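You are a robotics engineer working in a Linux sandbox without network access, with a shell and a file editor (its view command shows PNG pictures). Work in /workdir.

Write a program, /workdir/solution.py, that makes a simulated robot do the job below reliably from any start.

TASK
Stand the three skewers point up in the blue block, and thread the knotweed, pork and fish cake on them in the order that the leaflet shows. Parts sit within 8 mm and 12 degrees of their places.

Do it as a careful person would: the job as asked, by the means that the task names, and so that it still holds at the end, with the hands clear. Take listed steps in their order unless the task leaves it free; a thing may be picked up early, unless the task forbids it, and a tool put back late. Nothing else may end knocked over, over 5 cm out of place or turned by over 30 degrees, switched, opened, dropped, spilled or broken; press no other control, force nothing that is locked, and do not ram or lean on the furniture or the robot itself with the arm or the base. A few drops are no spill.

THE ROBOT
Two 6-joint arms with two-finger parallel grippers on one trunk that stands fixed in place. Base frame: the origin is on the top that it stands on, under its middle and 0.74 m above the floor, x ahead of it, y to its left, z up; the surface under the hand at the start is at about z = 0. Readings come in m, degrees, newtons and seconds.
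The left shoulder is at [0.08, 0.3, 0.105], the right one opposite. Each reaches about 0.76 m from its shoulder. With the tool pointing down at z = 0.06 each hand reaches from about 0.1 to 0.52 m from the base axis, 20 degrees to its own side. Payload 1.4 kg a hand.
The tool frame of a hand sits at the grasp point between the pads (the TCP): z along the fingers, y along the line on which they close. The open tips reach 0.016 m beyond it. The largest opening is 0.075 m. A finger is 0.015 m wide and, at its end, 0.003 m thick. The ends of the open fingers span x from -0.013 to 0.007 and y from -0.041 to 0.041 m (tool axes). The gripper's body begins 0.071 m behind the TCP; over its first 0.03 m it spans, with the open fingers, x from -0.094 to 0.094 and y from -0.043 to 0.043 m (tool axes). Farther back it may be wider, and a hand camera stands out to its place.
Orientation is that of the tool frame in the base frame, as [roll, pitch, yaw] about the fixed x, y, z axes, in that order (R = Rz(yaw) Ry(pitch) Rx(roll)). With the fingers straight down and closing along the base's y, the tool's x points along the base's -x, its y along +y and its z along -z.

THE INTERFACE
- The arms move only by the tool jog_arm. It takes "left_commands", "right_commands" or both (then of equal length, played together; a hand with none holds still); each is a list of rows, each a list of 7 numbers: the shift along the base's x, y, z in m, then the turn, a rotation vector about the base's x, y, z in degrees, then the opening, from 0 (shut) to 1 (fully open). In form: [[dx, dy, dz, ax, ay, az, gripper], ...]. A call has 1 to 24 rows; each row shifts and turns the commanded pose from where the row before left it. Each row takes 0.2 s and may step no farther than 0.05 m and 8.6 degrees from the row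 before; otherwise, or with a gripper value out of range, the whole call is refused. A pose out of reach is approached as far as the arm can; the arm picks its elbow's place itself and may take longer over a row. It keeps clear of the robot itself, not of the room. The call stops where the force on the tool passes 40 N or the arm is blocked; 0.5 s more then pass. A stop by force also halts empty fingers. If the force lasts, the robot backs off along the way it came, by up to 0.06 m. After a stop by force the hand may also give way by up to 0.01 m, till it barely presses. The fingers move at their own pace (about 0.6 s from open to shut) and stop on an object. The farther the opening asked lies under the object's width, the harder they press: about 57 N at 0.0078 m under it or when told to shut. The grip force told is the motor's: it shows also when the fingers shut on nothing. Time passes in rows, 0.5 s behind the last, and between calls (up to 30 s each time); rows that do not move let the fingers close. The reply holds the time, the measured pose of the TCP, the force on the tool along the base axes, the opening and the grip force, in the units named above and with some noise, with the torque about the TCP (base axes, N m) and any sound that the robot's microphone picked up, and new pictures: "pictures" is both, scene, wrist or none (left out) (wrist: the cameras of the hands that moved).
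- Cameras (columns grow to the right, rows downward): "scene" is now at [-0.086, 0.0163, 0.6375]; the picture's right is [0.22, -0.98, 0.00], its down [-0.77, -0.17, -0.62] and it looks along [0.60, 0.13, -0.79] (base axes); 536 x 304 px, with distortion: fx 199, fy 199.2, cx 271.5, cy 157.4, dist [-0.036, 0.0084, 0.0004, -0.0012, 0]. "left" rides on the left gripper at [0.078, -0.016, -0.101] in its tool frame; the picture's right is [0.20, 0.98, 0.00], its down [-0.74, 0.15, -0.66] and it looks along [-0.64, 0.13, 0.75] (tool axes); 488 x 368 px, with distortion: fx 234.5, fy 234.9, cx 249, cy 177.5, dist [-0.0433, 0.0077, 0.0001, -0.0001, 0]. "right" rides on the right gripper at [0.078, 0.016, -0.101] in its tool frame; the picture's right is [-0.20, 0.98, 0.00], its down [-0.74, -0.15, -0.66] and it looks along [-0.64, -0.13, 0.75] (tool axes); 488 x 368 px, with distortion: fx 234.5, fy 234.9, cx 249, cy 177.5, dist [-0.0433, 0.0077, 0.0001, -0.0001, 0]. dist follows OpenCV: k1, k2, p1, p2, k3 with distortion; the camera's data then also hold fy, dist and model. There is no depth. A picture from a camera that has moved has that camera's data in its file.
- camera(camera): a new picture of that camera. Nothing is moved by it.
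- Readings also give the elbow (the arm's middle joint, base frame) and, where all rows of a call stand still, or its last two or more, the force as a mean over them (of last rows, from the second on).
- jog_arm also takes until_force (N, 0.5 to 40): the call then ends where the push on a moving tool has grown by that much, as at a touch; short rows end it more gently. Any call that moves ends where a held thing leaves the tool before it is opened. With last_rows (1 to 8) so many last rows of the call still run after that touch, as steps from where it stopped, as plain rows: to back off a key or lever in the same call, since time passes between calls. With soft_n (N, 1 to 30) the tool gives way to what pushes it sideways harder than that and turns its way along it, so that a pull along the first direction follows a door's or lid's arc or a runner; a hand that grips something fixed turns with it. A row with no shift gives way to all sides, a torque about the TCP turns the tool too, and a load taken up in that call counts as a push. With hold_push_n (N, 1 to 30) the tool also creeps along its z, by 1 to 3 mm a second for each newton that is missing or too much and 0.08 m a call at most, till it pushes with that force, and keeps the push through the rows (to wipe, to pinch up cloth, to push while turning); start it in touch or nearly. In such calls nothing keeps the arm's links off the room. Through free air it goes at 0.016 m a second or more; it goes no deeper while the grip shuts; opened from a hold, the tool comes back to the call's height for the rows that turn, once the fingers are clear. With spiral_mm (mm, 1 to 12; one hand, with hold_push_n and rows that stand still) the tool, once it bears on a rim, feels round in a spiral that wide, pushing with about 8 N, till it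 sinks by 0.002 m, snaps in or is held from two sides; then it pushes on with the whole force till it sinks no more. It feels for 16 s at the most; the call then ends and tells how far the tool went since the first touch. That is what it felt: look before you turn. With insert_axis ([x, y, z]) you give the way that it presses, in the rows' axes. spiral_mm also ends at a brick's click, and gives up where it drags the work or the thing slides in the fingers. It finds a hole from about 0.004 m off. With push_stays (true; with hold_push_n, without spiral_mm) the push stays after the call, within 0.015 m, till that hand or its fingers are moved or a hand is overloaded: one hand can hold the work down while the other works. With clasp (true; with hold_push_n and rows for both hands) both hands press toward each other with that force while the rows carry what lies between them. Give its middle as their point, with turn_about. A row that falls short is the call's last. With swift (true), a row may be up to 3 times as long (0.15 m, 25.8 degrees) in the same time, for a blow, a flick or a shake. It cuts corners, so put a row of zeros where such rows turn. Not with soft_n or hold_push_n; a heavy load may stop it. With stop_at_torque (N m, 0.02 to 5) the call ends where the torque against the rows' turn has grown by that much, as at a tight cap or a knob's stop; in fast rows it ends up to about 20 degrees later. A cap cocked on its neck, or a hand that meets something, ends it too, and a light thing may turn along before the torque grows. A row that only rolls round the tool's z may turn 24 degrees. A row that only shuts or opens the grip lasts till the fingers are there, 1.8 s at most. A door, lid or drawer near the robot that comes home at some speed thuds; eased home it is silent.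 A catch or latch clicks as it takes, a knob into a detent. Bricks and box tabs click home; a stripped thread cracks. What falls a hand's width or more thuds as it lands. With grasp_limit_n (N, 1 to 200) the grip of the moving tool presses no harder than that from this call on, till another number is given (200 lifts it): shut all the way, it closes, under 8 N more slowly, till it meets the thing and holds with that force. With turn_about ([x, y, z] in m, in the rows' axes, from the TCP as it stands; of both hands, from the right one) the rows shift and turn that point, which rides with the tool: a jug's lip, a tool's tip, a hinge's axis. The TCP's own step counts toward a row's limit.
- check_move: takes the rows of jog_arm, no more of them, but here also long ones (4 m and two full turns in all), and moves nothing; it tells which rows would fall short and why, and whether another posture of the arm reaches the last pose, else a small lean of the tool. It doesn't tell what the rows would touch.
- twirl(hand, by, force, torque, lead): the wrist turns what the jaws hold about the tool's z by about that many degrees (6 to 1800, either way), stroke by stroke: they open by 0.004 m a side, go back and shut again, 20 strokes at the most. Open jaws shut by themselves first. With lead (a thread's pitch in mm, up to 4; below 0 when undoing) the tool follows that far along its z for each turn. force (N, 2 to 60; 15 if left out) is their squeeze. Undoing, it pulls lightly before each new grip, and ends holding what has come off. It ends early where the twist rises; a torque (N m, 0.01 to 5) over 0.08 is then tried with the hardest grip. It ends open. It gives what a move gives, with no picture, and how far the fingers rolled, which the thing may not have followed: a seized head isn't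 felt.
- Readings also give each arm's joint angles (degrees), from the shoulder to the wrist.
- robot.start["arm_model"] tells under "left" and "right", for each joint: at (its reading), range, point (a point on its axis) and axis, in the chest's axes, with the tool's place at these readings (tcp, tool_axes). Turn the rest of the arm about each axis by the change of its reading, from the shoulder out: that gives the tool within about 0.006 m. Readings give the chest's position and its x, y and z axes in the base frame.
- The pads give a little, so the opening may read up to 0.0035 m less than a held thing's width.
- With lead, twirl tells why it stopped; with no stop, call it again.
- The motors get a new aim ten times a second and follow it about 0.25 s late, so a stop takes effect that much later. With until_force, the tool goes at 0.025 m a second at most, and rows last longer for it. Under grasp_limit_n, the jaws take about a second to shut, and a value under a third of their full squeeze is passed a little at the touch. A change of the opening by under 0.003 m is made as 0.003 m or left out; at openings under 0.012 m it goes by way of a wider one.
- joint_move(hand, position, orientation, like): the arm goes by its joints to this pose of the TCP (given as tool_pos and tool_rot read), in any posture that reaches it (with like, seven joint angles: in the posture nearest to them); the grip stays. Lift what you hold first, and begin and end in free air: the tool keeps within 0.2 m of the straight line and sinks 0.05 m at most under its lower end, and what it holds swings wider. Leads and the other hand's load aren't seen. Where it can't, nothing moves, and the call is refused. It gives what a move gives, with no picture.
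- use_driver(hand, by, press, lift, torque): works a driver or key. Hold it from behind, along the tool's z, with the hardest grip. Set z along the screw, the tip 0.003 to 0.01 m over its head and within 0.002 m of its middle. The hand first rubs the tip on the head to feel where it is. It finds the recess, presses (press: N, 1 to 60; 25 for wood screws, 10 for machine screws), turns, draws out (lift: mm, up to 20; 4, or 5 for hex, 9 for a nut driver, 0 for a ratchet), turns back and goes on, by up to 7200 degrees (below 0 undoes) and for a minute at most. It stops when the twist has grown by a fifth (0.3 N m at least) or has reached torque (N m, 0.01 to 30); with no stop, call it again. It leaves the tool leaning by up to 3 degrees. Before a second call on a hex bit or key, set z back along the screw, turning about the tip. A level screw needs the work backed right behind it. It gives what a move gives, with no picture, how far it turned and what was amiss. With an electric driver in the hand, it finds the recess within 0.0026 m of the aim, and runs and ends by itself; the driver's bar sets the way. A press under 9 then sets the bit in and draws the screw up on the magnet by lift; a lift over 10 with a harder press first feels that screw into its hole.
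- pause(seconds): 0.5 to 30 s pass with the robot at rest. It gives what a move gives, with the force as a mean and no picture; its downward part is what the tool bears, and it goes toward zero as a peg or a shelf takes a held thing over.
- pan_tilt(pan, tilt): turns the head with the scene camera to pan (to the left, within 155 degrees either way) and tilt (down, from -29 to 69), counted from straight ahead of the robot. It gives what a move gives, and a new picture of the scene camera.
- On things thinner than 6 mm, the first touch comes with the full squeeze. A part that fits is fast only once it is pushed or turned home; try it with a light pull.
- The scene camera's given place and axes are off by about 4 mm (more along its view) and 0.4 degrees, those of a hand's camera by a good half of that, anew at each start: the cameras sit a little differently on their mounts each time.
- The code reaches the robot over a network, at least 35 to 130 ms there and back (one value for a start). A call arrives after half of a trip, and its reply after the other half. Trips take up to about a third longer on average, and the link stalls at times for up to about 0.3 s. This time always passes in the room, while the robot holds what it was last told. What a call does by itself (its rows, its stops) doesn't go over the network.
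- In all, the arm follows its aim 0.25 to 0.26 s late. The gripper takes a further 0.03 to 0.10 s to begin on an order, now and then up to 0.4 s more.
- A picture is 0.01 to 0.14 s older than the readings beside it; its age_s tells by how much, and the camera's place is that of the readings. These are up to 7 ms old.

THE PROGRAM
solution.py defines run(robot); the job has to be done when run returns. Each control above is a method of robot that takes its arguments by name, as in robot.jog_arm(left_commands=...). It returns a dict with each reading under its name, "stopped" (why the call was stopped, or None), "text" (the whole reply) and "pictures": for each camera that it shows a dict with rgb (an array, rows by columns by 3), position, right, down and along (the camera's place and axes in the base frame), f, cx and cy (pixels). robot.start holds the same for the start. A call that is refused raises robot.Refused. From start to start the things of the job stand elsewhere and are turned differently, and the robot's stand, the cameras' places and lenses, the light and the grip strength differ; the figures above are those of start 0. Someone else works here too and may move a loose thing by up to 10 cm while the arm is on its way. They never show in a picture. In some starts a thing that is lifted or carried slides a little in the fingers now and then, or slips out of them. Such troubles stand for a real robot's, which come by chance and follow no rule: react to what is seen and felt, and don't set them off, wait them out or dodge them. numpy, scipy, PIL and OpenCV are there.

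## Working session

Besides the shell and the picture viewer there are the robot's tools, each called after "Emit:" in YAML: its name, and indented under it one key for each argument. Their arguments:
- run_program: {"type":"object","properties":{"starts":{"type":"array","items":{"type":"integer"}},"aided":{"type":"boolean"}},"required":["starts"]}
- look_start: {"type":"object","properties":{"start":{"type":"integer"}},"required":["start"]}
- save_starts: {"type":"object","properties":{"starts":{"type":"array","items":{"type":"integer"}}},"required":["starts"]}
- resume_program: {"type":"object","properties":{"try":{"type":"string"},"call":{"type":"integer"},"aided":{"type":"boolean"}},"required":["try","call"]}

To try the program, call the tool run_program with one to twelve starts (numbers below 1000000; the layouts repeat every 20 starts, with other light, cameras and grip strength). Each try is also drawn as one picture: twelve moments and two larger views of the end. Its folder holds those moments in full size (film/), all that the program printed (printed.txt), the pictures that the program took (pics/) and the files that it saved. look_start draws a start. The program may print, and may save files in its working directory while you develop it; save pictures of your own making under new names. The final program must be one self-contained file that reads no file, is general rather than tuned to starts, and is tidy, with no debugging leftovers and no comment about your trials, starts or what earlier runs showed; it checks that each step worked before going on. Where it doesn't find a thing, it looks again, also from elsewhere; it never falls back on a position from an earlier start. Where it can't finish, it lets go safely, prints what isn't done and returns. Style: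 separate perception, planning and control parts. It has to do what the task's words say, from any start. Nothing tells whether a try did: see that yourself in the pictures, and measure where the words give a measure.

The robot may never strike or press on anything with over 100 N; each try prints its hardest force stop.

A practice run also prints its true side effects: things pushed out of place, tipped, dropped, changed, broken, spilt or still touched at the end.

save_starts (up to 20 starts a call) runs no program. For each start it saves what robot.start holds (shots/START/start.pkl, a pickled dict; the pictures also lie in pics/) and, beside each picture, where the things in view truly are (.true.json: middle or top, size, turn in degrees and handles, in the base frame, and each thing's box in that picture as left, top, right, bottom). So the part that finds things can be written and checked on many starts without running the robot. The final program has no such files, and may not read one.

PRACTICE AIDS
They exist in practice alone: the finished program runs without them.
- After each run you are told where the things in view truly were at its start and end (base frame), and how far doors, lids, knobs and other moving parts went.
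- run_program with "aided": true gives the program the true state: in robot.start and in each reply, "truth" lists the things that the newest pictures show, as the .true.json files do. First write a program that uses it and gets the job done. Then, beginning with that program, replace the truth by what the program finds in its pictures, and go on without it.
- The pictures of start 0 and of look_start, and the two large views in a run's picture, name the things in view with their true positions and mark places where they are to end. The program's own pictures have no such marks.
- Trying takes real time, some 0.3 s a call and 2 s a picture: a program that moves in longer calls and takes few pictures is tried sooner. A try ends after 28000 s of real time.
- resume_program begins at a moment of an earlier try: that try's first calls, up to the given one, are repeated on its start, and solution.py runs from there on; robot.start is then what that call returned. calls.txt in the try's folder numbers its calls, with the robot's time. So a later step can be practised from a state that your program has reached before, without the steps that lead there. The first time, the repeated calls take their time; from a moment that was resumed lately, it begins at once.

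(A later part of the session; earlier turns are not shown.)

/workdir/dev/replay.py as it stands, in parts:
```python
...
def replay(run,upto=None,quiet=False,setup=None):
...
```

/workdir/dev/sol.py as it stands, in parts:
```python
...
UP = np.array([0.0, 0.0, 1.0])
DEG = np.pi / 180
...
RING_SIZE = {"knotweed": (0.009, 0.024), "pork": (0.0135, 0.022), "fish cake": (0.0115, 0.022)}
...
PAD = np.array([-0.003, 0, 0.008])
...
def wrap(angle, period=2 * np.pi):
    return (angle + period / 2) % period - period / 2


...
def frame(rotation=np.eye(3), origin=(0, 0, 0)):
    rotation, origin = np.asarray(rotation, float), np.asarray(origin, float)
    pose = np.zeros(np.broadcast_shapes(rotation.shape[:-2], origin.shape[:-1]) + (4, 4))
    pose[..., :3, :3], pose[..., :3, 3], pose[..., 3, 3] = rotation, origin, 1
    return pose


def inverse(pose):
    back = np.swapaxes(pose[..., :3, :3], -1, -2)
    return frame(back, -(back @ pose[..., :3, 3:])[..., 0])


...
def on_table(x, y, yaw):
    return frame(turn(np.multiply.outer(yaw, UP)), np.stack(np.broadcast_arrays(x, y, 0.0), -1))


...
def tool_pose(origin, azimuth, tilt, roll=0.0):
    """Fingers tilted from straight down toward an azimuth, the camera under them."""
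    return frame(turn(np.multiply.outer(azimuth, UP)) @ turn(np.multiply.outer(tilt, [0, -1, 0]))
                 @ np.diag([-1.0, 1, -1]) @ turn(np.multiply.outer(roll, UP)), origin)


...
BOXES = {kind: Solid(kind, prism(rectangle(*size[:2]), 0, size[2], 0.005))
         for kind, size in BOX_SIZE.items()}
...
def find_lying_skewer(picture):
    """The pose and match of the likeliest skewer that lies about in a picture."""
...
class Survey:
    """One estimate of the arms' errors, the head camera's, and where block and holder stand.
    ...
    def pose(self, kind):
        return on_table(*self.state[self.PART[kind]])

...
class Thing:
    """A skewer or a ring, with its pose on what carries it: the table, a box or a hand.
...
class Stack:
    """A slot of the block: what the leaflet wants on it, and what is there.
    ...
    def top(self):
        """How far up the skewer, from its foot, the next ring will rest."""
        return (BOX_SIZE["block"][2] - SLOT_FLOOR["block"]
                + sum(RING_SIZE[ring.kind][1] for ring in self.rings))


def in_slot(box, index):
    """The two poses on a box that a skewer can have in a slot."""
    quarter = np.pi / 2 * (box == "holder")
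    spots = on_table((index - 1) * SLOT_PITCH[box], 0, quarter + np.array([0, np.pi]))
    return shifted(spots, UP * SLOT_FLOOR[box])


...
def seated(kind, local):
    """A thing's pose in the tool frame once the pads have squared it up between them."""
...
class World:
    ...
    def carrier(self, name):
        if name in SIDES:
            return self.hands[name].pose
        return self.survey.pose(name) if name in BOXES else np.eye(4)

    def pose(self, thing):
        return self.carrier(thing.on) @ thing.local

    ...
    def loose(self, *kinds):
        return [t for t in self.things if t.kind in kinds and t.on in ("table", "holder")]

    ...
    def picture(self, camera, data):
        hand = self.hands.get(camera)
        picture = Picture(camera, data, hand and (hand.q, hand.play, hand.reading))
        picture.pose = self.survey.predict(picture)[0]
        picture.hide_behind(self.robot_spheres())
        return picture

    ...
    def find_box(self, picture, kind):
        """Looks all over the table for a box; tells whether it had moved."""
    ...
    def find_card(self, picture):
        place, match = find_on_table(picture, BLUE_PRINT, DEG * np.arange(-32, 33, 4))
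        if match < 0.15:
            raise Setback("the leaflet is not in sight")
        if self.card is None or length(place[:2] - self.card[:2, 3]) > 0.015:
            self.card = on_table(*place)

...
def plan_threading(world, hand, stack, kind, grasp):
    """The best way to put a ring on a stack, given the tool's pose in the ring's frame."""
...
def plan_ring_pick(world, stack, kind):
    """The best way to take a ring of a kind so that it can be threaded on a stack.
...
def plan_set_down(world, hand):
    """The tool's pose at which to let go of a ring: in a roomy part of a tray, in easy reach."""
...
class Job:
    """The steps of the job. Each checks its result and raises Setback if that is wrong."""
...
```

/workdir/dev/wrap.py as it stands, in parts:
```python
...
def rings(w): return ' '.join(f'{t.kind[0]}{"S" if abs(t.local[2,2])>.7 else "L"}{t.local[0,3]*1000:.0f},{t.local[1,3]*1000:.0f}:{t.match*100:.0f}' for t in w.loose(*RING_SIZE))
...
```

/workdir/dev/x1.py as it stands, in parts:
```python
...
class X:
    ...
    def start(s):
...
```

```bash
cd /workdir/tmp; ls ../runs | grep 017; cat > t1.py <<'EOF'
import sys;sys.path.insert(0,'/workdir/dev')
import replay,wrap,os
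wrap.FITS=open(os.devnull,'wb')
job,fk=replay.replay('017_start12',quiet=True)
import sol,numpy as np
w=job.world
print(fk.i,[ (t.kind,t.on) for t in w.things])
h=job.hands['right'];r=w.loose('knotweed')[0]
p=sol.plan_ring_pick(w,w.stacks[1],'knotweed');h=p.hand;r=p.thing;goal=w.pose(r)@p.grasp
r.seat=sol.seated(r.kind,sol.inverse(goal)@w.pose(r));r.on,r.local,r.source=h.side,r.seat,goal
print(sol.plan_set_down(w,h))
print(sol.find_lying_skewer(job.scene)[1])
EOF
OPENBLAS_NUM_THREADS=1 timeout 550 python3 t1.py 2>&1 | tail -12 | cut -c1-600
```

```text
017_start12
017_start13
017_start14
017_start15
017_start16
017_start17
017_start18
017_start19
017_start3
017_start9
diverged at 226: jog_arm ['right_commands'] vs jog_arm ['right_commands', 'grasp_limit_n']
225 [('knotweed', 'table'), ('knotweed', 'table'), ('knotweed', 'table'), ('knotweed', 'table'), ('knotweed', 'table'), ('knotweed', 'table'), ('pork', 'table'), ('pork', 'table'), ('pork', 'table'), ('fish cake', 'table'), ('fish cake', 'table'), ('fish cake', 'table'), ('skewer', 'block'), ('skewer', 'block'), ('skewer', 'block')]
[[-0.6  0.8  0.3  0.3]
 [ 0.7  0.7 -0.4  0.4]
 [-0.5  0.  -0.9  0. ]
 [ 0.   0.   0.   1. ]]
0.002536005196538905
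```

Emit:
run_program:
  starts: [20,21,22,23,24,25,26,27,28,39]

```text
start 20: the program ran to its end; ended at 936 s after 584 calls; force stops 0; side effects: none; picture: runs/023_start20/film.png
truly, at the start (base frame, m): blue skewer block middle [0.259, -0.026, 0.02], turned 24.0 degrees; bamboo skewer middle [0.28, 0.093, 0.081], turned -90.0 degrees; bamboo skewer middle [0.33, 0.092, 0.081], turned -90.0 degrees; bamboo skewer middle [0.38, 0.092, 0.081], turned -90.0 degrees; pork roll middle [0.283, -0.243, 0.012], turned -85.0 degrees; knotweed ring middle [0.267, 0.317, 0.013], turned -81.0 degrees; pork roll middle [0.288, -0.295, 0.012], turned -85.0 degrees; knotweed ring middle [0.275, 0.266, 0.013], turned -81.0 degrees; knotweed ring middle [0.284, 0.215, 0.013], turned -81.0 degrees; fish cake ring middle [0.347, -0.238, 0.012], turned -85.0 degrees; knotweed ring middle [0.33, 0.328, 0.013], turned -81.0 degrees; pork roll middle [0.302, -0.363, 0.012], turned 35.0 degrees; fish cake ring middle [0.375, -0.295, 0.012], turned -177.0 degrees; knotweed ring middle [0.338, 0.276, 0.013], turned -81.0 degrees; fish cake ring middle [0.334, -0.303, 0.012], turned 174.0 degrees; knotweed ring middle [0.309, 0.249, 0.01], turned 167.0 degrees
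truly, at the end (base frame, m): blue skewer block middle [0.259, -0.026, 0.02], turned 24.0 degrees; bamboo skewer middle [0.317, -0.003, 0.084], turned -156.0 degrees; bamboo skewer middle [0.26, -0.025, 0.084], turned -157.0 degrees; pork roll middle [0.317, -0.002, 0.051], turned -78.0 degrees; pork roll middle [0.315, -0.005, 0.097], turned -79.0 degrees; fish cake ring middle [0.204, -0.05, 0.051], turned 25.0 degrees; knotweed ring middle [0.202, -0.05, 0.12], turned 175.0 degrees; pork roll middle [0.26, -0.024, 0.121], turned 164.0 degrees; fish cake ring middle [0.204, -0.05, 0.097], turned -98.0 degrees; fish cake ring middle [0.26, -0.027, 0.075], turned -103.0 degrees; knotweed ring middle [0.318, -0.004, 0.12], turned 156.0 degrees; pork roll tray middle [0.32, -0.293, 0.009], turned -85.0 degrees; knotweed ring tray middle [0.307, 0.271, 0.009], turned -81.0 degrees; skewer holder middle [0.332, 0.093, 0.013], turned -91.0 degrees; skewer leaflet middle [0.568, -0.102, 0.133], turned -99.0 degrees
Done.

start 21: the program ran to its end; ended at 1025 s after 601 calls; force stops 0; side effects: none; picture: runs/023_start21/film.png
truly, at the start (base frame, m): blue skewer block middle [0.354, 0.057, 0.02], turned -99.0 degrees; bamboo skewer middle [0.267, 0.207, 0.081], turned -91.0 degrees; bamboo skewer middle [0.317, 0.206, 0.081], turned -91.0 degrees; bamboo skewer middle [0.367, 0.206, 0.081], turned -91.0 degrees; pork roll middle [0.278, -0.148, 0.012], turned -90.0 degrees; pork roll middle [0.278, -0.2, 0.012], turned -90.0 degrees; knotweed ring middle [0.299, 0.395, 0.01], turned 70.0 degrees; knotweed ring middle [0.267, 0.361, 0.01], turned 87.0 degrees; fish cake ring middle [0.342, -0.148, 0.012], turned -90.0 degrees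; knotweed ring middle [0.34, 0.429, 0.013], turned -96.0 degrees; pork roll middle [0.278, -0.252, 0.012], turned -90.0 degrees; fish cake ring middle [0.342, -0.2, 0.012], turned -90.0 degrees; knotweed ring middle [0.334, 0.377, 0.013], turned -96.0 degrees; fish cake ring middle [0.342, -0.252, 0.012], turned -90.0 degrees; knotweed ring middle [0.343, 0.328, 0.01], turned 67.0 degrees; skewer holder middle [0.319, 0.206, 0.013], turned -91.0 degrees
truly, at the end (base frame, m): blue skewer block middle [0.354, 0.057, 0.02], turned -99.0 degrees; bamboo skewer middle [0.343, -0.004, 0.084], turned -99.0 degrees; bamboo skewer middle [0.356, 0.056, 0.084], turned -99.0 degrees; bamboo skewer middle [0.361, 0.119, 0.084], turned -99.0 degrees; pork roll middle [0.364, 0.12, 0.051], turned 5.0 degrees; pork roll middle [0.362, 0.118, 0.097], turned -21.0 degrees; knotweed ring middle [0.355, 0.055, 0.098], turned 153.0 degrees; knotweed ring middle [0.342, -0.003, 0.12], turned 139.0 degrees; fish cake ring middle [0.341, -0.004, 0.051], turned -58.0 degrees; knotweed ring middle [0.343, -0.005, 0.074], turned 119.0 degrees; pork roll middle [0.36, 0.053, 0.121], turned -127.0 degrees; fish cake ring middle [0.341, -0.003, 0.097], turned -45.0 degrees; fish cake ring middle [0.357, 0.056, 0.075], turned -51.0 degrees; knotweed ring middle [0.362, 0.119, 0.12], turned 79.0 degrees; knotweed ring tray middle [0.302, 0.381, 0.009], turned -96.0 degrees; pork roll tray middle [0.31, -0.2, 0.009], turned -90.0 degrees
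Setback: the holder is not where it was.
Setback: the holder is not where it was.
Done.

start 22: the program ran to its end; ended at 1078 s after 697 calls; force stops 0; side effects: none; picture: runs/023_start22/film.png
truly, at the start (base frame, m): blue skewer block middle [0.291, -0.023, 0.02], turned -43.0 degrees; bamboo skewer middle [0.25, 0.149, 0.081], turned -99.0 degrees; bamboo skewer middle [0.299, 0.141, 0.081], turned -99.0 degrees; bamboo skewer middle [0.348, 0.133, 0.081], turned -99.0 degrees; pork roll middle [0.276, -0.199, 0.012], turned -85.0 degrees; knotweed ring middle [0.25, 0.37, 0.013], turned -69.0 degrees; pork roll middle [0.28, -0.251, 0.012], turned -85.0 degrees; knotweed ring middle [0.269, 0.321, 0.013], turned -69.0 degrees; knotweed ring middle [0.294, 0.288, 0.01], turned 28.0 degrees; fish cake ring middle [0.34, -0.194, 0.012], turned -85.0 degrees; knotweed ring middle [0.31, 0.393, 0.013], turned -69.0 degrees; pork roll middle [0.285, -0.303, 0.012], turned -85.0 degrees; fish cake ring middle [0.344, -0.245, 0.012], turned -85.0 degrees; knotweed ring middle [0.329, 0.345, 0.013], turned -69.0 degrees; fish cake ring middle [0.346, -0.309, 0.012], turned 90.0 degrees; knotweed ring middle [0.363, 0.296, 0.01], turned 81.0 degrees
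truly, at the end (base frame, m): blue skewer block middle [0.291, -0.023, 0.02], turned -43.0 degrees; bamboo skewer middle [0.291, -0.023, 0.084], turned -43.0 degrees; bamboo skewer middle [0.336, -0.066, 0.084], turned -43.0 degrees; pork roll middle [0.291, -0.023, 0.121], turned -91.0 degrees; pork roll middle [0.246, 0.018, 0.097], turned -1.0 degrees; knotweed ring middle [0.245, 0.018, 0.12], turned 64.0 degrees; fish cake ring middle [0.334, -0.065, 0.097], turned -94.0 degrees; knotweed ring middle [0.29, -0.02, 0.098], turned 149.0 degrees; pork roll middle [0.245, 0.018, 0.051], turned -56.0 degrees; fish cake ring middle [0.335, -0.064, 0.051], turned -36.0 degrees; fish cake ring middle [0.291, -0.024, 0.075], turned 153.0 degrees; knotweed ring middle [0.334, -0.068, 0.12], turned 55.0 degrees; knotweed ring tray middle [0.299, 0.333, 0.009], turned -69.0 degrees; pork roll tray middle [0.312, -0.248, 0.009], turned -85.0 degrees; skewer holder middle [0.298, 0.142, 0.013], turned -98.0 degrees
Setback: the skewer needs another grip.
Setback: the skewer needs another grip.
Done.

start 23: the program ran to its end; ended at 883 s after 573 calls; force stops 0; side effects: none; picture: runs/023_start23/film.png
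truly, at the start (base frame, m): blue skewer block middle [0.261, 0.009, 0.02], turned -14.0 degrees; bamboo skewer middle [0.236, 0.212, 0.081], turned -93.0 degrees; bamboo skewer middle [0.286, 0.209, 0.081], turned -93.0 degrees; bamboo skewer middle [0.336, 0.207, 0.081], turned -93.0 degrees; pork roll middle [0.228, -0.148, 0.012], turned -90.0 degrees; pork roll middle [0.228, -0.2, 0.012], turned -90.0 degrees; knotweed ring middle [0.228, 0.365, 0.013], turned -90.0 degrees; knotweed ring middle [0.228, 0.313, 0.013], turned -90.0 degrees; fish cake ring middle [0.292, -0.148, 0.012], turned -90.0 degrees; knotweed ring middle [0.292, 0.417, 0.013], turned -90.0 degrees; pork roll middle [0.228, -0.252, 0.012], turned -90.0 degrees; fish cake ring middle [0.292, -0.2, 0.012], turned -90.0 degrees; knotweed ring middle [0.292, 0.365, 0.013], turned -90.0 degrees; fish cake ring middle [0.267, -0.251, 0.012], turned 89.0 degrees; knotweed ring middle [0.314, 0.313, 0.01], turned 83.0 degrees; skewer holder middle [0.289, 0.209, 0.013], turned -93.0 degrees
truly, at the end (base frame, m): blue skewer block middle [0.261, 0.009, 0.02], turned -14.0 degrees; bamboo skewer middle [0.32, -0.006, 0.084], turned 167.0 degrees; bamboo skewer middle [0.261, 0.009, 0.084], turned 168.0 degrees; pork roll middle [0.201, 0.026, 0.097], turned -107.0 degrees; knotweed ring middle [0.2, 0.026, 0.12], turned 93.0 degrees; pork roll middle [0.2, 0.023, 0.051], turned -6.0 degrees; fish cake ring middle [0.319, -0.007, 0.097], turned -101.0 degrees; knotweed ring middle [0.259, 0.008, 0.098], turned 118.0 degrees; pork roll middle [0.26, 0.01, 0.121], turned 23.0 degrees; fish cake ring middle [0.261, 0.008, 0.075], turned 157.0 degrees; knotweed ring middle [0.32, -0.006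, 0.12], turned 72.0 degrees; knotweed ring tray middle [0.26, 0.365, 0.009], turned -90.0 degrees; pork roll tray middle [0.26, -0.2, 0.009], turned -90.0 degrees; skewer holder middle [0.289, 0.209, 0.013], turned -93.0 degrees; skewer leaflet middle [0.532, 0.005, 0.133], turned -79.0 degrees
Done.

start 24: the program ran to its end; ended at 810 s after 463 calls; force stops 0; side effects: none; picture: runs/023_start24/film.png
truly, at the start (base frame, m): blue skewer block middle [0.234, -0.12, 0.02], turned 170.0 degrees; bamboo skewer middle [0.234, 0.047, 0.081], turned -97.0 degrees; bamboo skewer middle [0.284, 0.041, 0.081], turned -97.0 degrees; bamboo skewer middle [0.334, 0.035, 0.081], turned -97.0 degrees; pork roll middle [0.228, -0.298, 0.012], turned -90.0 degrees; knotweed ring middle [0.228, 0.267, 0.013], turned -90.0 degrees; pork roll middle [0.228, -0.35, 0.012], turned -90.0 degrees; knotweed ring middle [0.252, 0.213, 0.01], turned -7.0 degrees; knotweed ring middle [0.247, 0.156, 0.01], turned -52.0 degrees; fish cake ring middle [0.292, -0.298, 0.012], turned -90.0 degrees; knotweed ring middle [0.292, 0.267, 0.013], turned -90.0 degrees; fish cake ring middle [0.292, -0.35, 0.012], turned -90.0 degrees; knotweed ring middle [0.292, 0.215, 0.013], turned -90.0 degrees; fish cake ring middle [0.292, -0.402, 0.012], turned -90.0 degrees; knotweed ring middle [0.292, 0.163, 0.013], turned -90.0 degrees; pork roll tray middle [0.26, -0.35, 0.009], turned -90.0 degrees
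truly, at the end (base frame, m): blue skewer block middle [0.162, -0.059, 0.02], turned 170.0 degrees; bamboo skewer middle [0.102, -0.048, 0.084], turned -9.0 degrees; bamboo skewer middle [0.163, -0.057, 0.084], turned 170.0 degrees; bamboo skewer middle [0.223, -0.072, 0.084], turned 167.0 degrees; pork roll middle [0.245, -0.297, 0.012], turned -111.0 degrees; knotweed ring middle [0.228, 0.267, 0.013], turned -90.0 degrees; pork roll middle [0.23, -0.351, 0.012], turned 10.0 degrees; knotweed ring middle [0.252, 0.213, 0.01], turned -7.0 degrees; knotweed ring middle [0.247, 0.156, 0.01], turned -52.0 degrees; fish cake ring middle [0.292, -0.298, 0.012], turned -90.0 degrees; knotweed ring middle [0.292, 0.267, 0.013], turned -90.0 degrees; pork roll middle [0.229, -0.406, 0.012], turned 2.0 degrees; fish cake ring middle [0.292, -0.35, 0.012], turned -90.0 degrees; knotweed ring middle [0.292, 0.215, 0.013], turned -90.0 degrees; fish cake ring middle [0.292, -0.402, 0.012], turned -90.0 degrees; knotweed ring middle [0.292, 0.163, 0.013], turned -90.0 degrees
Setback: the block or the holder is not where it was.
Setback: the pork cannot be threaded as it is held.
Setback: the pork cannot be threaded as it is held.
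Setback: the pork cannot be threaded as it is held.
Setback: the pork cannot be threaded as it is held.
Setback: the pork cannot be threaded as it is held.
Setback: the pork cannot be threaded as it is held.
Setback: the pork cannot be threaded as it is held.
Setback: the pork cannot be threaded as it is held.
Giving up: a step has failed too often.
Not done: 0 skewers are not in the block; not threaded: pork, knotweed, pork, knotweed, knotweed, fish cake, knotweed, pork, fish cake, knotweed, fish cake, knotweed

start 25: the program ran to its end; ended at 939 s after 565 calls; force stops 0; side effects: none; picture: runs/023_start25/film.png
truly, at the start (base frame, m): blue skewer block middle [0.268, -0.089, 0.02], turned 6.0 degrees; bamboo skewer middle [0.284, 0.03, 0.081], turned -88.0 degrees; bamboo skewer middle [0.334, 0.032, 0.081], turned -88.0 degrees; bamboo skewer middle [0.384, 0.034, 0.081], turned -88.0 degrees; pork roll middle [0.278, -0.298, 0.012], turned -90.0 degrees; knotweed ring middle [0.297, 0.27, 0.013], turned -95.0 degrees; pork roll middle [0.278, -0.35, 0.012], turned -90.0 degrees; knotweed ring middle [0.321, 0.224, 0.01], turned -59.0 degrees; knotweed ring middle [0.277, 0.162, 0.01], turned 34.0 degrees; fish cake ring middle [0.342, -0.298, 0.012], turned -90.0 degrees; knotweed ring middle [0.361, 0.264, 0.013], turned -95.0 degrees; pork roll middle [0.278, -0.402, 0.012], turned -90.0 degrees; fish cake ring middle [0.342, -0.35, 0.012], turned -90.0 degrees; knotweed ring middle [0.356, 0.212, 0.013], turned -95.0 degrees; fish cake ring middle [0.332, -0.4, 0.012], turned -177.0 degrees; knotweed ring middle [0.328, 0.157, 0.01], turned 85.0 degrees
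truly, at the end (base frame, m): blue skewer block middle [0.268, -0.089, 0.02], turned 6.0 degrees; bamboo skewer middle [0.268, -0.089, 0.084], turned 6.0 degrees; bamboo skewer middle [0.329, -0.08, 0.084], turned 6.0 degrees; pork roll middle [0.327, -0.078, 0.097], turned -12.0 degrees; pork roll middle [0.329, -0.079, 0.051], turned -37.0 degrees; knotweed ring middle [0.204, -0.092, 0.12], turned 53.0 degrees; fish cake ring middle [0.206, -0.094, 0.051], turned -98.0 degrees; pork roll middle [0.268, -0.089, 0.121], turned 6.0 degrees; fish cake ring middle [0.268, -0.089, 0.075], turned 24.0 degrees; fish cake ring middle [0.206, -0.091, 0.097], turned -40.0 degrees; knotweed ring middle [0.327, -0.079, 0.12], turned 113.0 degrees; pork roll tray middle [0.31, -0.35, 0.009], turned -90.0 degrees; knotweed ring tray middle [0.324, 0.215, 0.009], turned -95.0 degrees; skewer holder middle [0.336, 0.036, 0.013], turned -88.0 degrees; skewer leaflet middle [0.571, -0.126, 0.133], turned -99.0 degrees
Done.

start 26: the program ran to its end; ended at 1012 s after 622 calls; force stops 0; side effects: none; picture: runs/023_start26/film.png
truly, at the start (base frame, m): blue skewer block middle [0.316, -0.012, 0.02], turned 135.0 degrees; bamboo skewer middle [0.263, 0.13, 0.081], turned -91.0 degrees; bamboo skewer middle [0.313, 0.129, 0.081], turned -91.0 degrees; bamboo skewer middle [0.363, 0.128, 0.081], turned -91.0 degrees; pork roll middle [0.278, -0.198, 0.012], turned -90.0 degrees; knotweed ring middle [0.278, 0.367, 0.013], turned -90.0 degrees; pork roll middle [0.278, -0.25, 0.012], turned -90.0 degrees; knotweed ring middle [0.278, 0.315, 0.013], turned -90.0 degrees; knotweed ring middle [0.276, 0.282, 0.01], turned 108.0 degrees; fish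 cake ring middle [0.342, -0.198, 0.012], turned -90.0 degrees; knotweed ring middle [0.342, 0.367, 0.013], turned -90.0 degrees; pork roll middle [0.289, -0.315, 0.012], turned 88.0 degrees; fish cake ring middle [0.342, -0.25, 0.012], turned -90.0 degrees; knotweed ring middle [0.318, 0.304, 0.01], turned 138.0 degrees; fish cake ring middle [0.342, -0.302, 0.012], turned -90.0 degrees; knotweed ring middle [0.361, 0.319, 0.01], turned 69.0 degrees
truly, at the end (base frame, m): blue skewer block middle [0.316, -0.012, 0.02], turned 135.0 degrees; bamboo skewer middle [0.359, -0.056, 0.084], turned -40.0 degrees; bamboo skewer middle [0.316, -0.012, 0.084], turned 135.0 degrees; bamboo skewer middle [0.272, 0.032, 0.084], turned -48.0 degrees; pork roll middle [0.272, 0.031, 0.051], turned -64.0 degrees; knotweed ring middle [0.359, -0.055, 0.074], turned 126.0 degrees; pork roll middle [0.27, 0.032, 0.097], turned -128.0 degrees; knotweed ring middle [0.318, -0.013, 0.052], turned 96.0 degrees; knotweed ring middle [0.272, 0.033, 0.12], turned 52.0 degrees; fish cake ring middle [0.318, -0.012, 0.075], turned -94.0 degrees; knotweed ring middle [0.273, 0.029, 0.074], turned 155.0 degrees; pork roll middle [0.316, -0.012, 0.121], turned -145.0 degrees; fish cake ring middle [0.359, -0.057, 0.051], turned -86.0 degrees; knotweed ring middle [0.314, -0.011, 0.098], turned 52.0 degrees; fish cake ring middle [0.359, -0.056, 0.097], turned 13.0 degrees; knotweed ring middle [0.359, -0.055, 0.12], turned 172.0 degrees
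Setback: the knotweed has turned in the fingers.
Done.

start 27: the program ran to its end; ended at 1054 s after 623 calls; force stops 0; side effects: none; picture: runs/023_start27/film.png
truly, at the start (base frame, m): blue skewer block middle [0.226, -0.049, 0.02], turned 112.0 degrees; bamboo skewer middle [0.231, 0.1, 0.081], turned -89.0 degrees; bamboo skewer middle [0.281, 0.101, 0.081], turned -89.0 degrees; bamboo skewer middle [0.331, 0.102, 0.081], turned -89.0 degrees; pork roll middle [0.228, -0.248, 0.012], turned -90.0 degrees; knotweed ring middle [0.228, 0.317, 0.013], turned -90.0 degrees; pork roll middle [0.228, -0.3, 0.012], turned -90.0 degrees; knotweed ring middle [0.255, 0.257, 0.01], turned -10.0 degrees; knotweed ring middle [0.228, 0.213, 0.013], turned -90.0 degrees; fish cake ring middle [0.292, -0.248, 0.012], turned -90.0 degrees; knotweed ring middle [0.292, 0.317, 0.013], turned -90.0 degrees; pork roll middle [0.228, -0.352, 0.012], turned -90.0 degrees; fish cake ring middle [0.292, -0.3, 0.012], turned -90.0 degrees; knotweed ring middle [0.292, 0.265, 0.013], turned -90.0 degrees; fish cake ring middle [0.292, -0.352, 0.012], turned -90.0 degrees; knotweed ring middle [0.292, 0.213, 0.013], turned -90.0 degrees
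truly, at the end (base frame, m): blue skewer block middle [0.226, -0.049, 0.02], turned 112.0 degrees; bamboo skewer middle [0.25, -0.108, 0.084], turned -68.0 degrees; bamboo skewer middle [0.226, -0.049, 0.084], turned -69.0 degrees; pork roll middle [0.203, 0.008, 0.097], turned -66.0 degrees; knotweed ring middle [0.226, -0.049, 0.098], turned 160.0 degrees; pork roll middle [0.225, -0.051, 0.121], turned -6.0 degrees; knotweed ring middle [0.25, -0.11, 0.12], turned 40.0 degrees; knotweed ring middle [0.226, -0.046, 0.052], turned -151.0 degrees; fish cake ring middle [0.248, -0.107, 0.051], turned -51.0 degrees; knotweed ring middle [0.203, 0.01, 0.12], turned 119.0 degrees; pork roll middle [0.205, 0.009, 0.051], turned -83.0 degrees; fish cake ring middle [0.227, -0.048, 0.075], turned -30.0 degrees; fish cake ring middle [0.248, -0.108, 0.097], turned -9.0 degrees; pork roll tray middle [0.26, -0.3, 0.009], turned -90.0 degrees; knotweed ring tray middle [0.26, 0.265, 0.009], turned -90.0 degrees; skewer holder middle [0.283, 0.101, 0.013], turned -89.0 degrees
Setback: the right arm does not get to its goal.
Setback: the right arm does not get to its goal.
Setback: the right arm does not get to its goal.
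Done.

start 28: the program ran to its end; ended at 960 s after 621 calls; force stops 0; side effects: none; picture: runs/023_start28/film.png
truly, at the start (base frame, m): blue skewer block middle [0.333, -0.045, 0.02], turned -37.0 degrees; bamboo skewer middle [0.295, 0.099, 0.081], turned -91.0 degrees; bamboo skewer middle [0.345, 0.098, 0.081], turned -91.0 degrees; bamboo skewer middle [0.395, 0.097, 0.081], turned -91.0 degrees; pork roll middle [0.278, -0.248, 0.012], turned -90.0 degrees; knotweed ring middle [0.278, 0.317, 0.013], turned -90.0 degrees; pork roll middle [0.278, -0.3, 0.012], turned -90.0 degrees; knotweed ring middle [0.28, 0.279, 0.01], turned 71.0 degrees; knotweed ring middle [0.302, 0.232, 0.01], turned 58.0 degrees; fish cake ring middle [0.342, -0.248, 0.012], turned -90.0 degrees; knotweed ring middle [0.342, 0.317, 0.013], turned -90.0 degrees; pork roll middle [0.278, -0.352, 0.012], turned -90.0 degrees; fish cake ring middle [0.342, -0.3, 0.012], turned -90.0 degrees; knotweed ring middle [0.357, 0.272, 0.01], turned -22.0 degrees; fish cake ring middle [0.367, -0.343, 0.012], turned 176.0 degrees; knotweed ring middle [0.342, 0.213, 0.013], turned -90.0 degrees
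truly, at the end (base frame, m): blue skewer block middle [0.333, -0.045, 0.02], turned -37.0 degrees; bamboo skewer middle [0.332, -0.045, 0.084], turned -33.0 degrees; bamboo skewer middle [0.382, -0.084, 0.084], turned -36.0 degrees; pork roll middle [0.285, -0.009, 0.051], turned -106.0 degrees; knotweed ring middle [0.33, -0.047, 0.098], turned 156.0 degrees; pork roll middle [0.331, -0.045, 0.121], turned 15.0 degrees; knotweed ring middle [0.283, -0.007, 0.12], turned 105.0 degrees; knotweed ring middle [0.382, -0.082, 0.074], turned 106.0 degrees; fish cake ring middle [0.382, -0.084, 0.051], turned -42.0 degrees; pork roll middle [0.284, -0.008, 0.097], turned 53.0 degrees; fish cake ring middle [0.38, -0.085, 0.097], turned -55.0 degrees; knotweed ring middle [0.382, -0.083, 0.12], turned 105.0 degrees; fish cake ring middle [0.332, -0.045, 0.075], turned -112.0 degrees; knotweed ring middle [0.332, -0.046, 0.052], turned -119.0 degrees; pork roll tray middle [0.31, -0.3, 0.009], turned -90.0 degrees; knotweed ring tray middle [0.31, 0.265, 0.009], turned -90.0 degrees
Done.

start 39: the program ran to its end; ended at 972 s after 581 calls; force stops 0; side effects: none; picture: runs/023_start39/film.png
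truly, at the start (base frame, m): blue skewer block middle [0.269, 0.021, 0.02], turned -163.0 degrees; bamboo skewer middle [0.253, 0.22, 0.081], turned -90.0 degrees; bamboo skewer middle [0.303, 0.22, 0.081], turned -90.0 degrees; bamboo skewer middle [0.353, 0.22, 0.081], turned -90.0 degrees; pork roll middle [0.278, -0.148, 0.012], turned -90.0 degrees; knotweed ring middle [0.278, 0.417, 0.013], turned -90.0 degrees; pork roll middle [0.294, -0.194, 0.012], turned -161.0 degrees; knotweed ring middle [0.311, 0.356, 0.01], turned -65.0 degrees; knotweed ring middle [0.272, 0.324, 0.01], turned -4.0 degrees; fish cake ring middle [0.342, -0.148, 0.012], turned -90.0 degrees; knotweed ring middle [0.342, 0.417, 0.013], turned -90.0 degrees; pork roll middle [0.278, -0.252, 0.012], turned -90.0 degrees; fish cake ring middle [0.342, -0.2, 0.012], turned -90.0 degrees; knotweed ring middle [0.36, 0.348, 0.01], turned -74.0 degrees; fish cake ring middle [0.342, -0.252, 0.012], turned -90.0 degrees; knotweed ring middle [0.342, 0.313, 0.013], turned -90.0 degrees
truly, at the end (base frame, m): blue skewer block middle [0.269, 0.021, 0.02], turned -163.0 degrees; bamboo skewer middle [0.21, 0.003, 0.084], turned -159.0 degrees; bamboo skewer middle [0.27, 0.021, 0.084], turned -164.0 degrees; bamboo skewer middle [0.329, 0.038, 0.084], turned -163.0 degrees; pork roll middle [0.329, 0.037, 0.097], turned -65.0 degrees; knotweed ring middle [0.268, 0.023, 0.098], turned 45.0 degrees; knotweed ring middle [0.21, 0.004, 0.12], turned 100.0 degrees; fish cake ring middle [0.21, 0.005, 0.051], turned -106.0 degrees; pork roll middle [0.27, 0.023, 0.121], turned 2.0 degrees; fish cake ring middle [0.271, 0.021, 0.075], turned -27.0 degrees; knotweed ring middle [0.329,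 0.037, 0.12], turned 100.0 degrees; fish cake ring middle [0.209, 0.004, 0.097], turned -51.0 degrees; knotweed ring tray middle [0.31, 0.365, 0.009], turned -90.0 degrees; pork roll tray middle [0.31, -0.2, 0.009], turned -90.0 degrees; skewer holder middle [0.306, 0.221, 0.013], turned -90.0 degrees; skewer leaflet middle [0.594, 0.086, 0.133], turned -84.0 degrees
Setback: the right arm has stopped: stopped in row 12 (right hand): the held thing left the tool; the commanded pose is now the measured one.
Setback: the right arm has stopped: stopped in row 4 (right hand): the held thing left the tool; the commanded pose is now the measured one.
Setback: the right arm has stopped: stopped in row 3 (right hand): the held thing left the tool; the commanded pose is now the measured one.
Done.
```

```bash
cd /workdir; ls runs/023_start39 runs/023_start39/pics | head -20; grep -n "left the tool" runs/023_start39/calls.txt | cut -c1-400; sed -n 200,204p runs/023_start39/calls.txt | cut -c1-500
```

```text
runs/023_start39:
calls.txt
film
film.png
pics
printed.txt
solution.py

runs/023_start39/pics:
000_left.json
000_left.png
000_right.json
000_right.png
000_scene.json
000_scene.png
001_scene.json
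001_scene.png
005_scene.json
005_scene.png
008_left.json
200 322.3 s jog_arm
201 324.5 s jog_arm
202 325.9 s jog_arm
203 325.9 s camera
204 326.1 s camera
```

View /workdir/runs/023_start24/film.png

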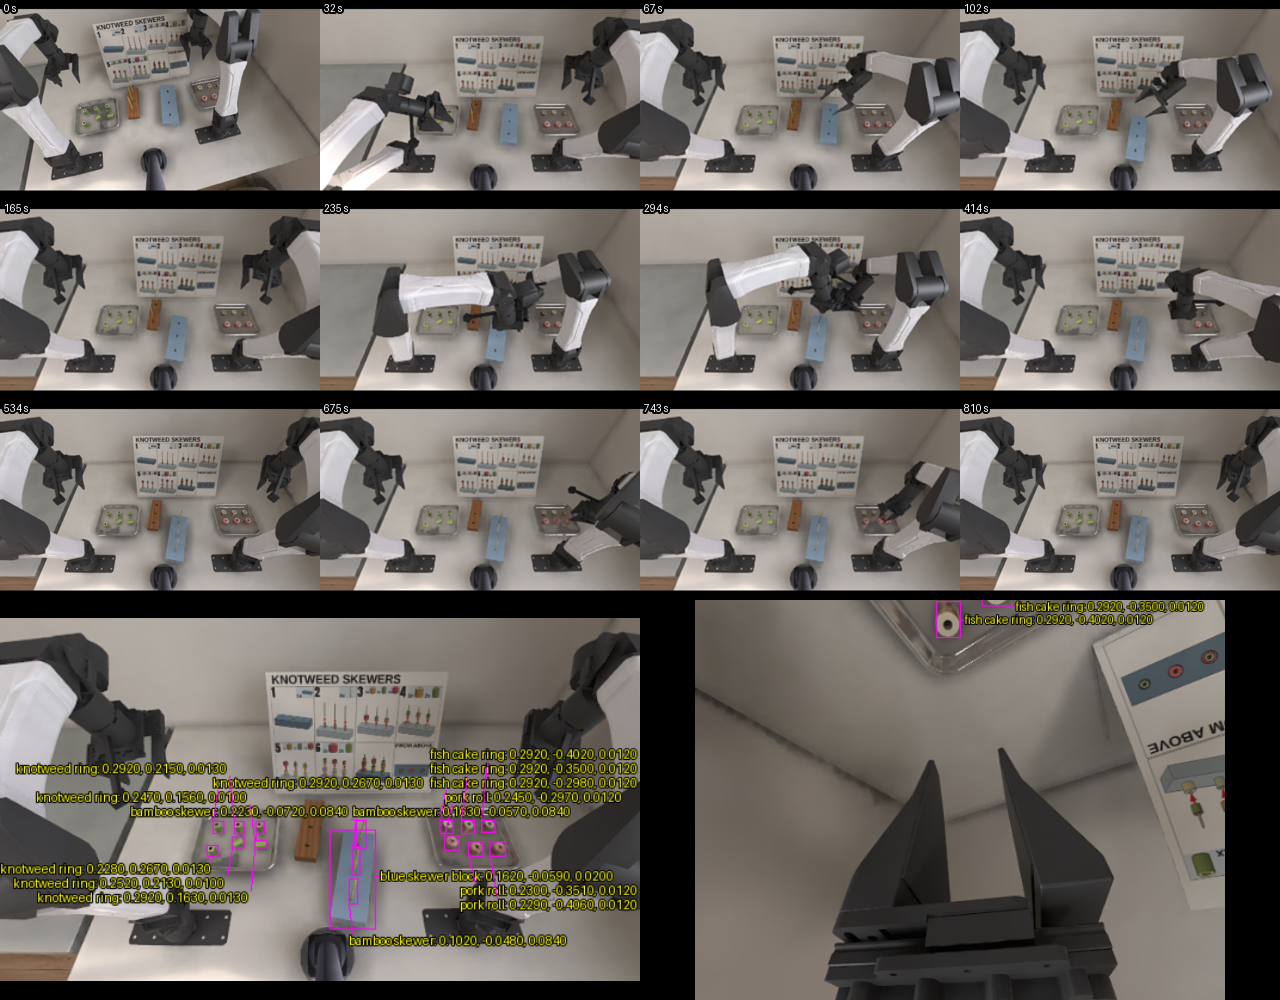

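```bash
cd /workdir; sed -n 1,60p dev/dry.py | cut -c1-220; ls shots | head -30
```

```text
"""Kinematic dry run of the planning on saved starts: perception is stubbed with the truth."""
import sys,os,pickle,json,time,traceback
os.environ['OPENBLAS_NUM_THREADS']='1'
sys.path.insert(0,'/workdir/dev')
import wrap,sol
from sol import *
import wrap
class Fake:
    class Refused(Exception): pass
    def __init__(s,S):
        s.start=pickle.load(open(f'/workdir/shots/{S}/start.pkl','rb'));s.r=dict(s.start)
        s.truth={}
        for c in ('scene','left','right'):
            for t in json.load(open(f'/workdir/shots/{S}/pics/000_{c}.true.json'))['things']: s.truth[t['name'],tuple(t['centre'])]=t
        for n,c in {17:[('knotweed ring',(.175,.381,.013))],4:[('pork roll',(.228,-.402,.012))]}.get(S,[]): s.truth[n,c]=dict(name=n,centre=c,yaw=0,tilt=0)
        s.ch={k:Chain(s.start['arm_model'][k],s.start['chest position']) for k in SIDES};s.rows=0
        s.lens={k:inverse(s.tool(k))@Picture(k,s.start['pictures'][k]).given for k in SIDES}
    def tool(s,k): return frame(Rotation.from_euler('xyz',s.r[k+'_tool_rot'],degrees=True).as_matrix(),s.r[k+'_tool_pos'])
    def jog_arm(s,**a):
        k=next(k for k in SIDES if k+'_commands' in a);T=s.tool(k)
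        for row in a[k+'_commands']:
            assert length(np.array(row[:3]))<.05 and length(np.array(row[3:6]))<8.6,row
            T=nudged(T,np.r_[np.radians(row[3:6]),row[:3]]);s.rows+=1
        q=s.ch[k].backward(T);o=row[6]*.075
        if not np.isfinite(q).all(): return dict(s.r,stopped=None,text='out of reach')
        s.r.update({k+'_tool_pos':T[:3,3],k+'_tool_rot':Rotation.from_matrix(T[:3,:3]).as_euler('xyz',degrees=True),k+'_joint angles':np.insert(np.degrees(q),2,0),k+'_opening':max(o,.0025),k+'_grasp_force':4*(o<.023)})
        return dict(s.r,stopped=None,text='')
    def camera(s,camera):
        P=s.tool(camera)@s.lens[camera];d=dict(s.start['pictures'][camera],position=P[:3,3],right=P[:3,0],down=P[:3,1],along=P[:3,2])
        return dict(pictures={camera:d},stopped=None,text='')
    def pan_tilt(s,**a): return dict(pictures=s.start['pictures'],stopped=None,text='')
FK=None
def stub():
    ot=World.track;oo=Job.overview
    def overview(j):
        if j.world.card is None: oo(j)
        return False
    Job.overview=overview
    World.track=lambda w,p:ot(w,p) if p.camera=='scene' else []
    sol.fit=lambda pics,solid,pose,*a:(pose,.8)
    World.holder_match=lambda *a:.5
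    World.read_card=lambda w,p:[['pork','knotweed']*2,['knotweed','fish cake','knotweed','pork'],['fish cake','knotweed']*2]
    def note_rings(w,p):
        if not hasattr(w,'got'):
            w.got=1
            for t in FK.truth.values():
                k=next((k for k in RING_SIZE if t['name'].startswith(k) and 'tray' not in t['name']),None)
                if k:
                    y=np.radians(t['yaw'])
                    w.things.append(Thing(k,'table',frame(origin=t['centre']) if t['tilt']<45 else along([np.cos(y),np.sin(y),0],t['centre']),.7))
            for k,n in (('knotweed',6),('pork',3),('fish cake',3)):
                while len(w.loose(k))<n:
                    P=np.array([r.local[:3,3] for r in w.loose(*RING_SIZE)]);m=np.mean([r.local[:3,3] for r in w.loose(k)],0)
                    c=m+np.stack(grid(np.arange(-.04,.041,.01),np.arange(-.05,.051,.01),[0]),-1);c=c[length(c[:,None]-P).min(1).argmax()]
                    w.things.append(Thing(k,'table',frame(origin=[*c[:2],.012]),.7))
    World.note_rings=note_rings
    def ft(pics,g):
        for t in FK.truth.values():
            if 'tray' in t['name'] and length(np.subtract(t['centre'][:2],g[-1][:2]))<.1: return on_table(*t['centre'][:2],np.radians(t['yaw']))
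        return on_table(*g[-1])
0
1
10
11
12
13
14
15
16
17
18
19
2
3
4
5
6
7
8
9
```

```bash
cd /workdir; cat > dev/feas.py <<'EOF'
"""offline worlds for planning checks"""
import sys,os,pickle,json
os.environ['OPENBLAS_NUM_THREADS']='1'
sys.path.insert(0,'/workdir/dev')
import sol
from sol import *
np.set_printoptions(precision=3,suppress=True,linewidth=200)
class R:
    class Refused(Exception): pass
    def __init__(s,S): s.start=pickle.load(open(f'/workdir/shots/{S}/start.pkl','rb'))
ORDER=[['pork','knotweed']*2,['knotweed','fish cake','knotweed','pork'],['fish cake','knotweed']*2]
def truth(S):
    T={}
    for c in ('scene','left','right'):
        for t in json.load(open(f'/workdir/shots/{S}/pics/000_{c}.true.json'))['things']: T[t['name'],tuple(t['centre'])]=t
    return list(T.values())
def make(S):
    j=Job(R(S));w=j.world
    sc=w.picture('scene',j.link.readings['pictures']['scene']);w.find_card(sc)
    for k in BOXES: w.find_box(sc,k)
    for t in truth(S):
        if 'tray' in t['name']: w.trays['pork' if 'pork' in t['name'] else 'knotweed']=on_table(*t['centre'][:2],np.radians(t['yaw']))
    return j
def set_block(w,x,y,yaw,layers=0,skewers=True):
    w.survey.state[Survey.PART['block']]=x,y,yaw
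    left=w.carrier('block')[1,0]>0
    w.stacks=[Stack(o) for o in (ORDER[::-1] if left else ORDER)]
    w.things=[t for t in w.things if t.on=='table']
    for i,s in enumerate(w.stacks):
        if not skewers: w.things.append(Thing('skewer','holder',in_slot('holder',i)[0]));continue
        s.skewer=Thing('skewer','block',in_slot('block',i)[0]);w.things.append(s.skewer)
        for k in s.wanted[:layers]:
            s.rings.append(Thing(k,'block',s.skewer.local@frame(origin=UP*(s.top()+RING_SIZE[k][1]/2))));w.things.append(s.rings[-1])
def grasp(kind,tilt):
    g=tool_pose(UP*.004,0.,tilt*DEG)@frame(origin=-PAD)
    return inverse(seated(kind,inverse(g)))
if __name__=='__main__':
    j=make(4);w=j.world
    for L in (0,3):
        set_block(w,.162,-.059,170*DEG,L)
        for s in w.stacks:
            print(L,w.pose(s.skewer)[:2,3])
            for h in j.hands.values():
                print('   ',h.side,np.array([plan_threading(w,h,s,'pork',grasp('pork',t)).rating for t in (-40,-30,-20,-10,0,10,20,30,40,50,60)]))
EOF
python3 dev/feas.py
```

```text
0 [ 0.223 -0.07 ]
    left [ 0.001 -0.001 -0.003 -1.    -1.    -1.    -0.004 -0.001  0.     0.003  0.001]
    right [ 0.002  0.    -0.001 -1.    -1.    -1.    -0.003 -0.001  0.     0.003  0.001]
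0 [ 0.162 -0.059]
    left [ 0.    -0.    -0.009 -1.    -1.    -1.    -0.004 -0.001  0.     0.003  0.001]
    right [-0.001 -0.003 -0.011 -1.    -1.    -0.008 -0.003 -0.001 -0.     0.003  0.   ]
0 [ 0.101 -0.048]
    left [-0.009 -0.01  -0.01  -1.    -1.    -1.    -1.    -1.    -1.    -1.    -0.001]
    right [-0.013 -1.    -1.    -1.    -1.    -1.    -1.    -1.    -0.009  0.002 -0.   ]
3 [ 0.223 -0.07 ]
    left [ 0.001 -0.001 -0.003 -1.    -1.    -1.     0.001  0.003  0.003  0.003  0.003]
    right [ 0.002  0.    -0.001 -1.    -1.    -1.     0.002  0.003  0.003  0.003  0.003]
3 [ 0.162 -0.059]
    left [ 0.    -0.    -0.002 -1.    -1.    -1.     0.001  0.003  0.003  0.003  0.003]
    right [ 0.001 -0.    -0.002 -1.    -1.    -0.002  0.002  0.003  0.003  0.003  0.003]
3 [ 0.101 -0.048]
    left [ 0.001  0.    -0.001 -1.    -1.    -1.    -1.    -1.    -1.    -0.003  0.003]
    right [-0.003 -1.    -1.    -1.    -1.    -1.    -1.    -1.     0.001  0.002  0.002]
```

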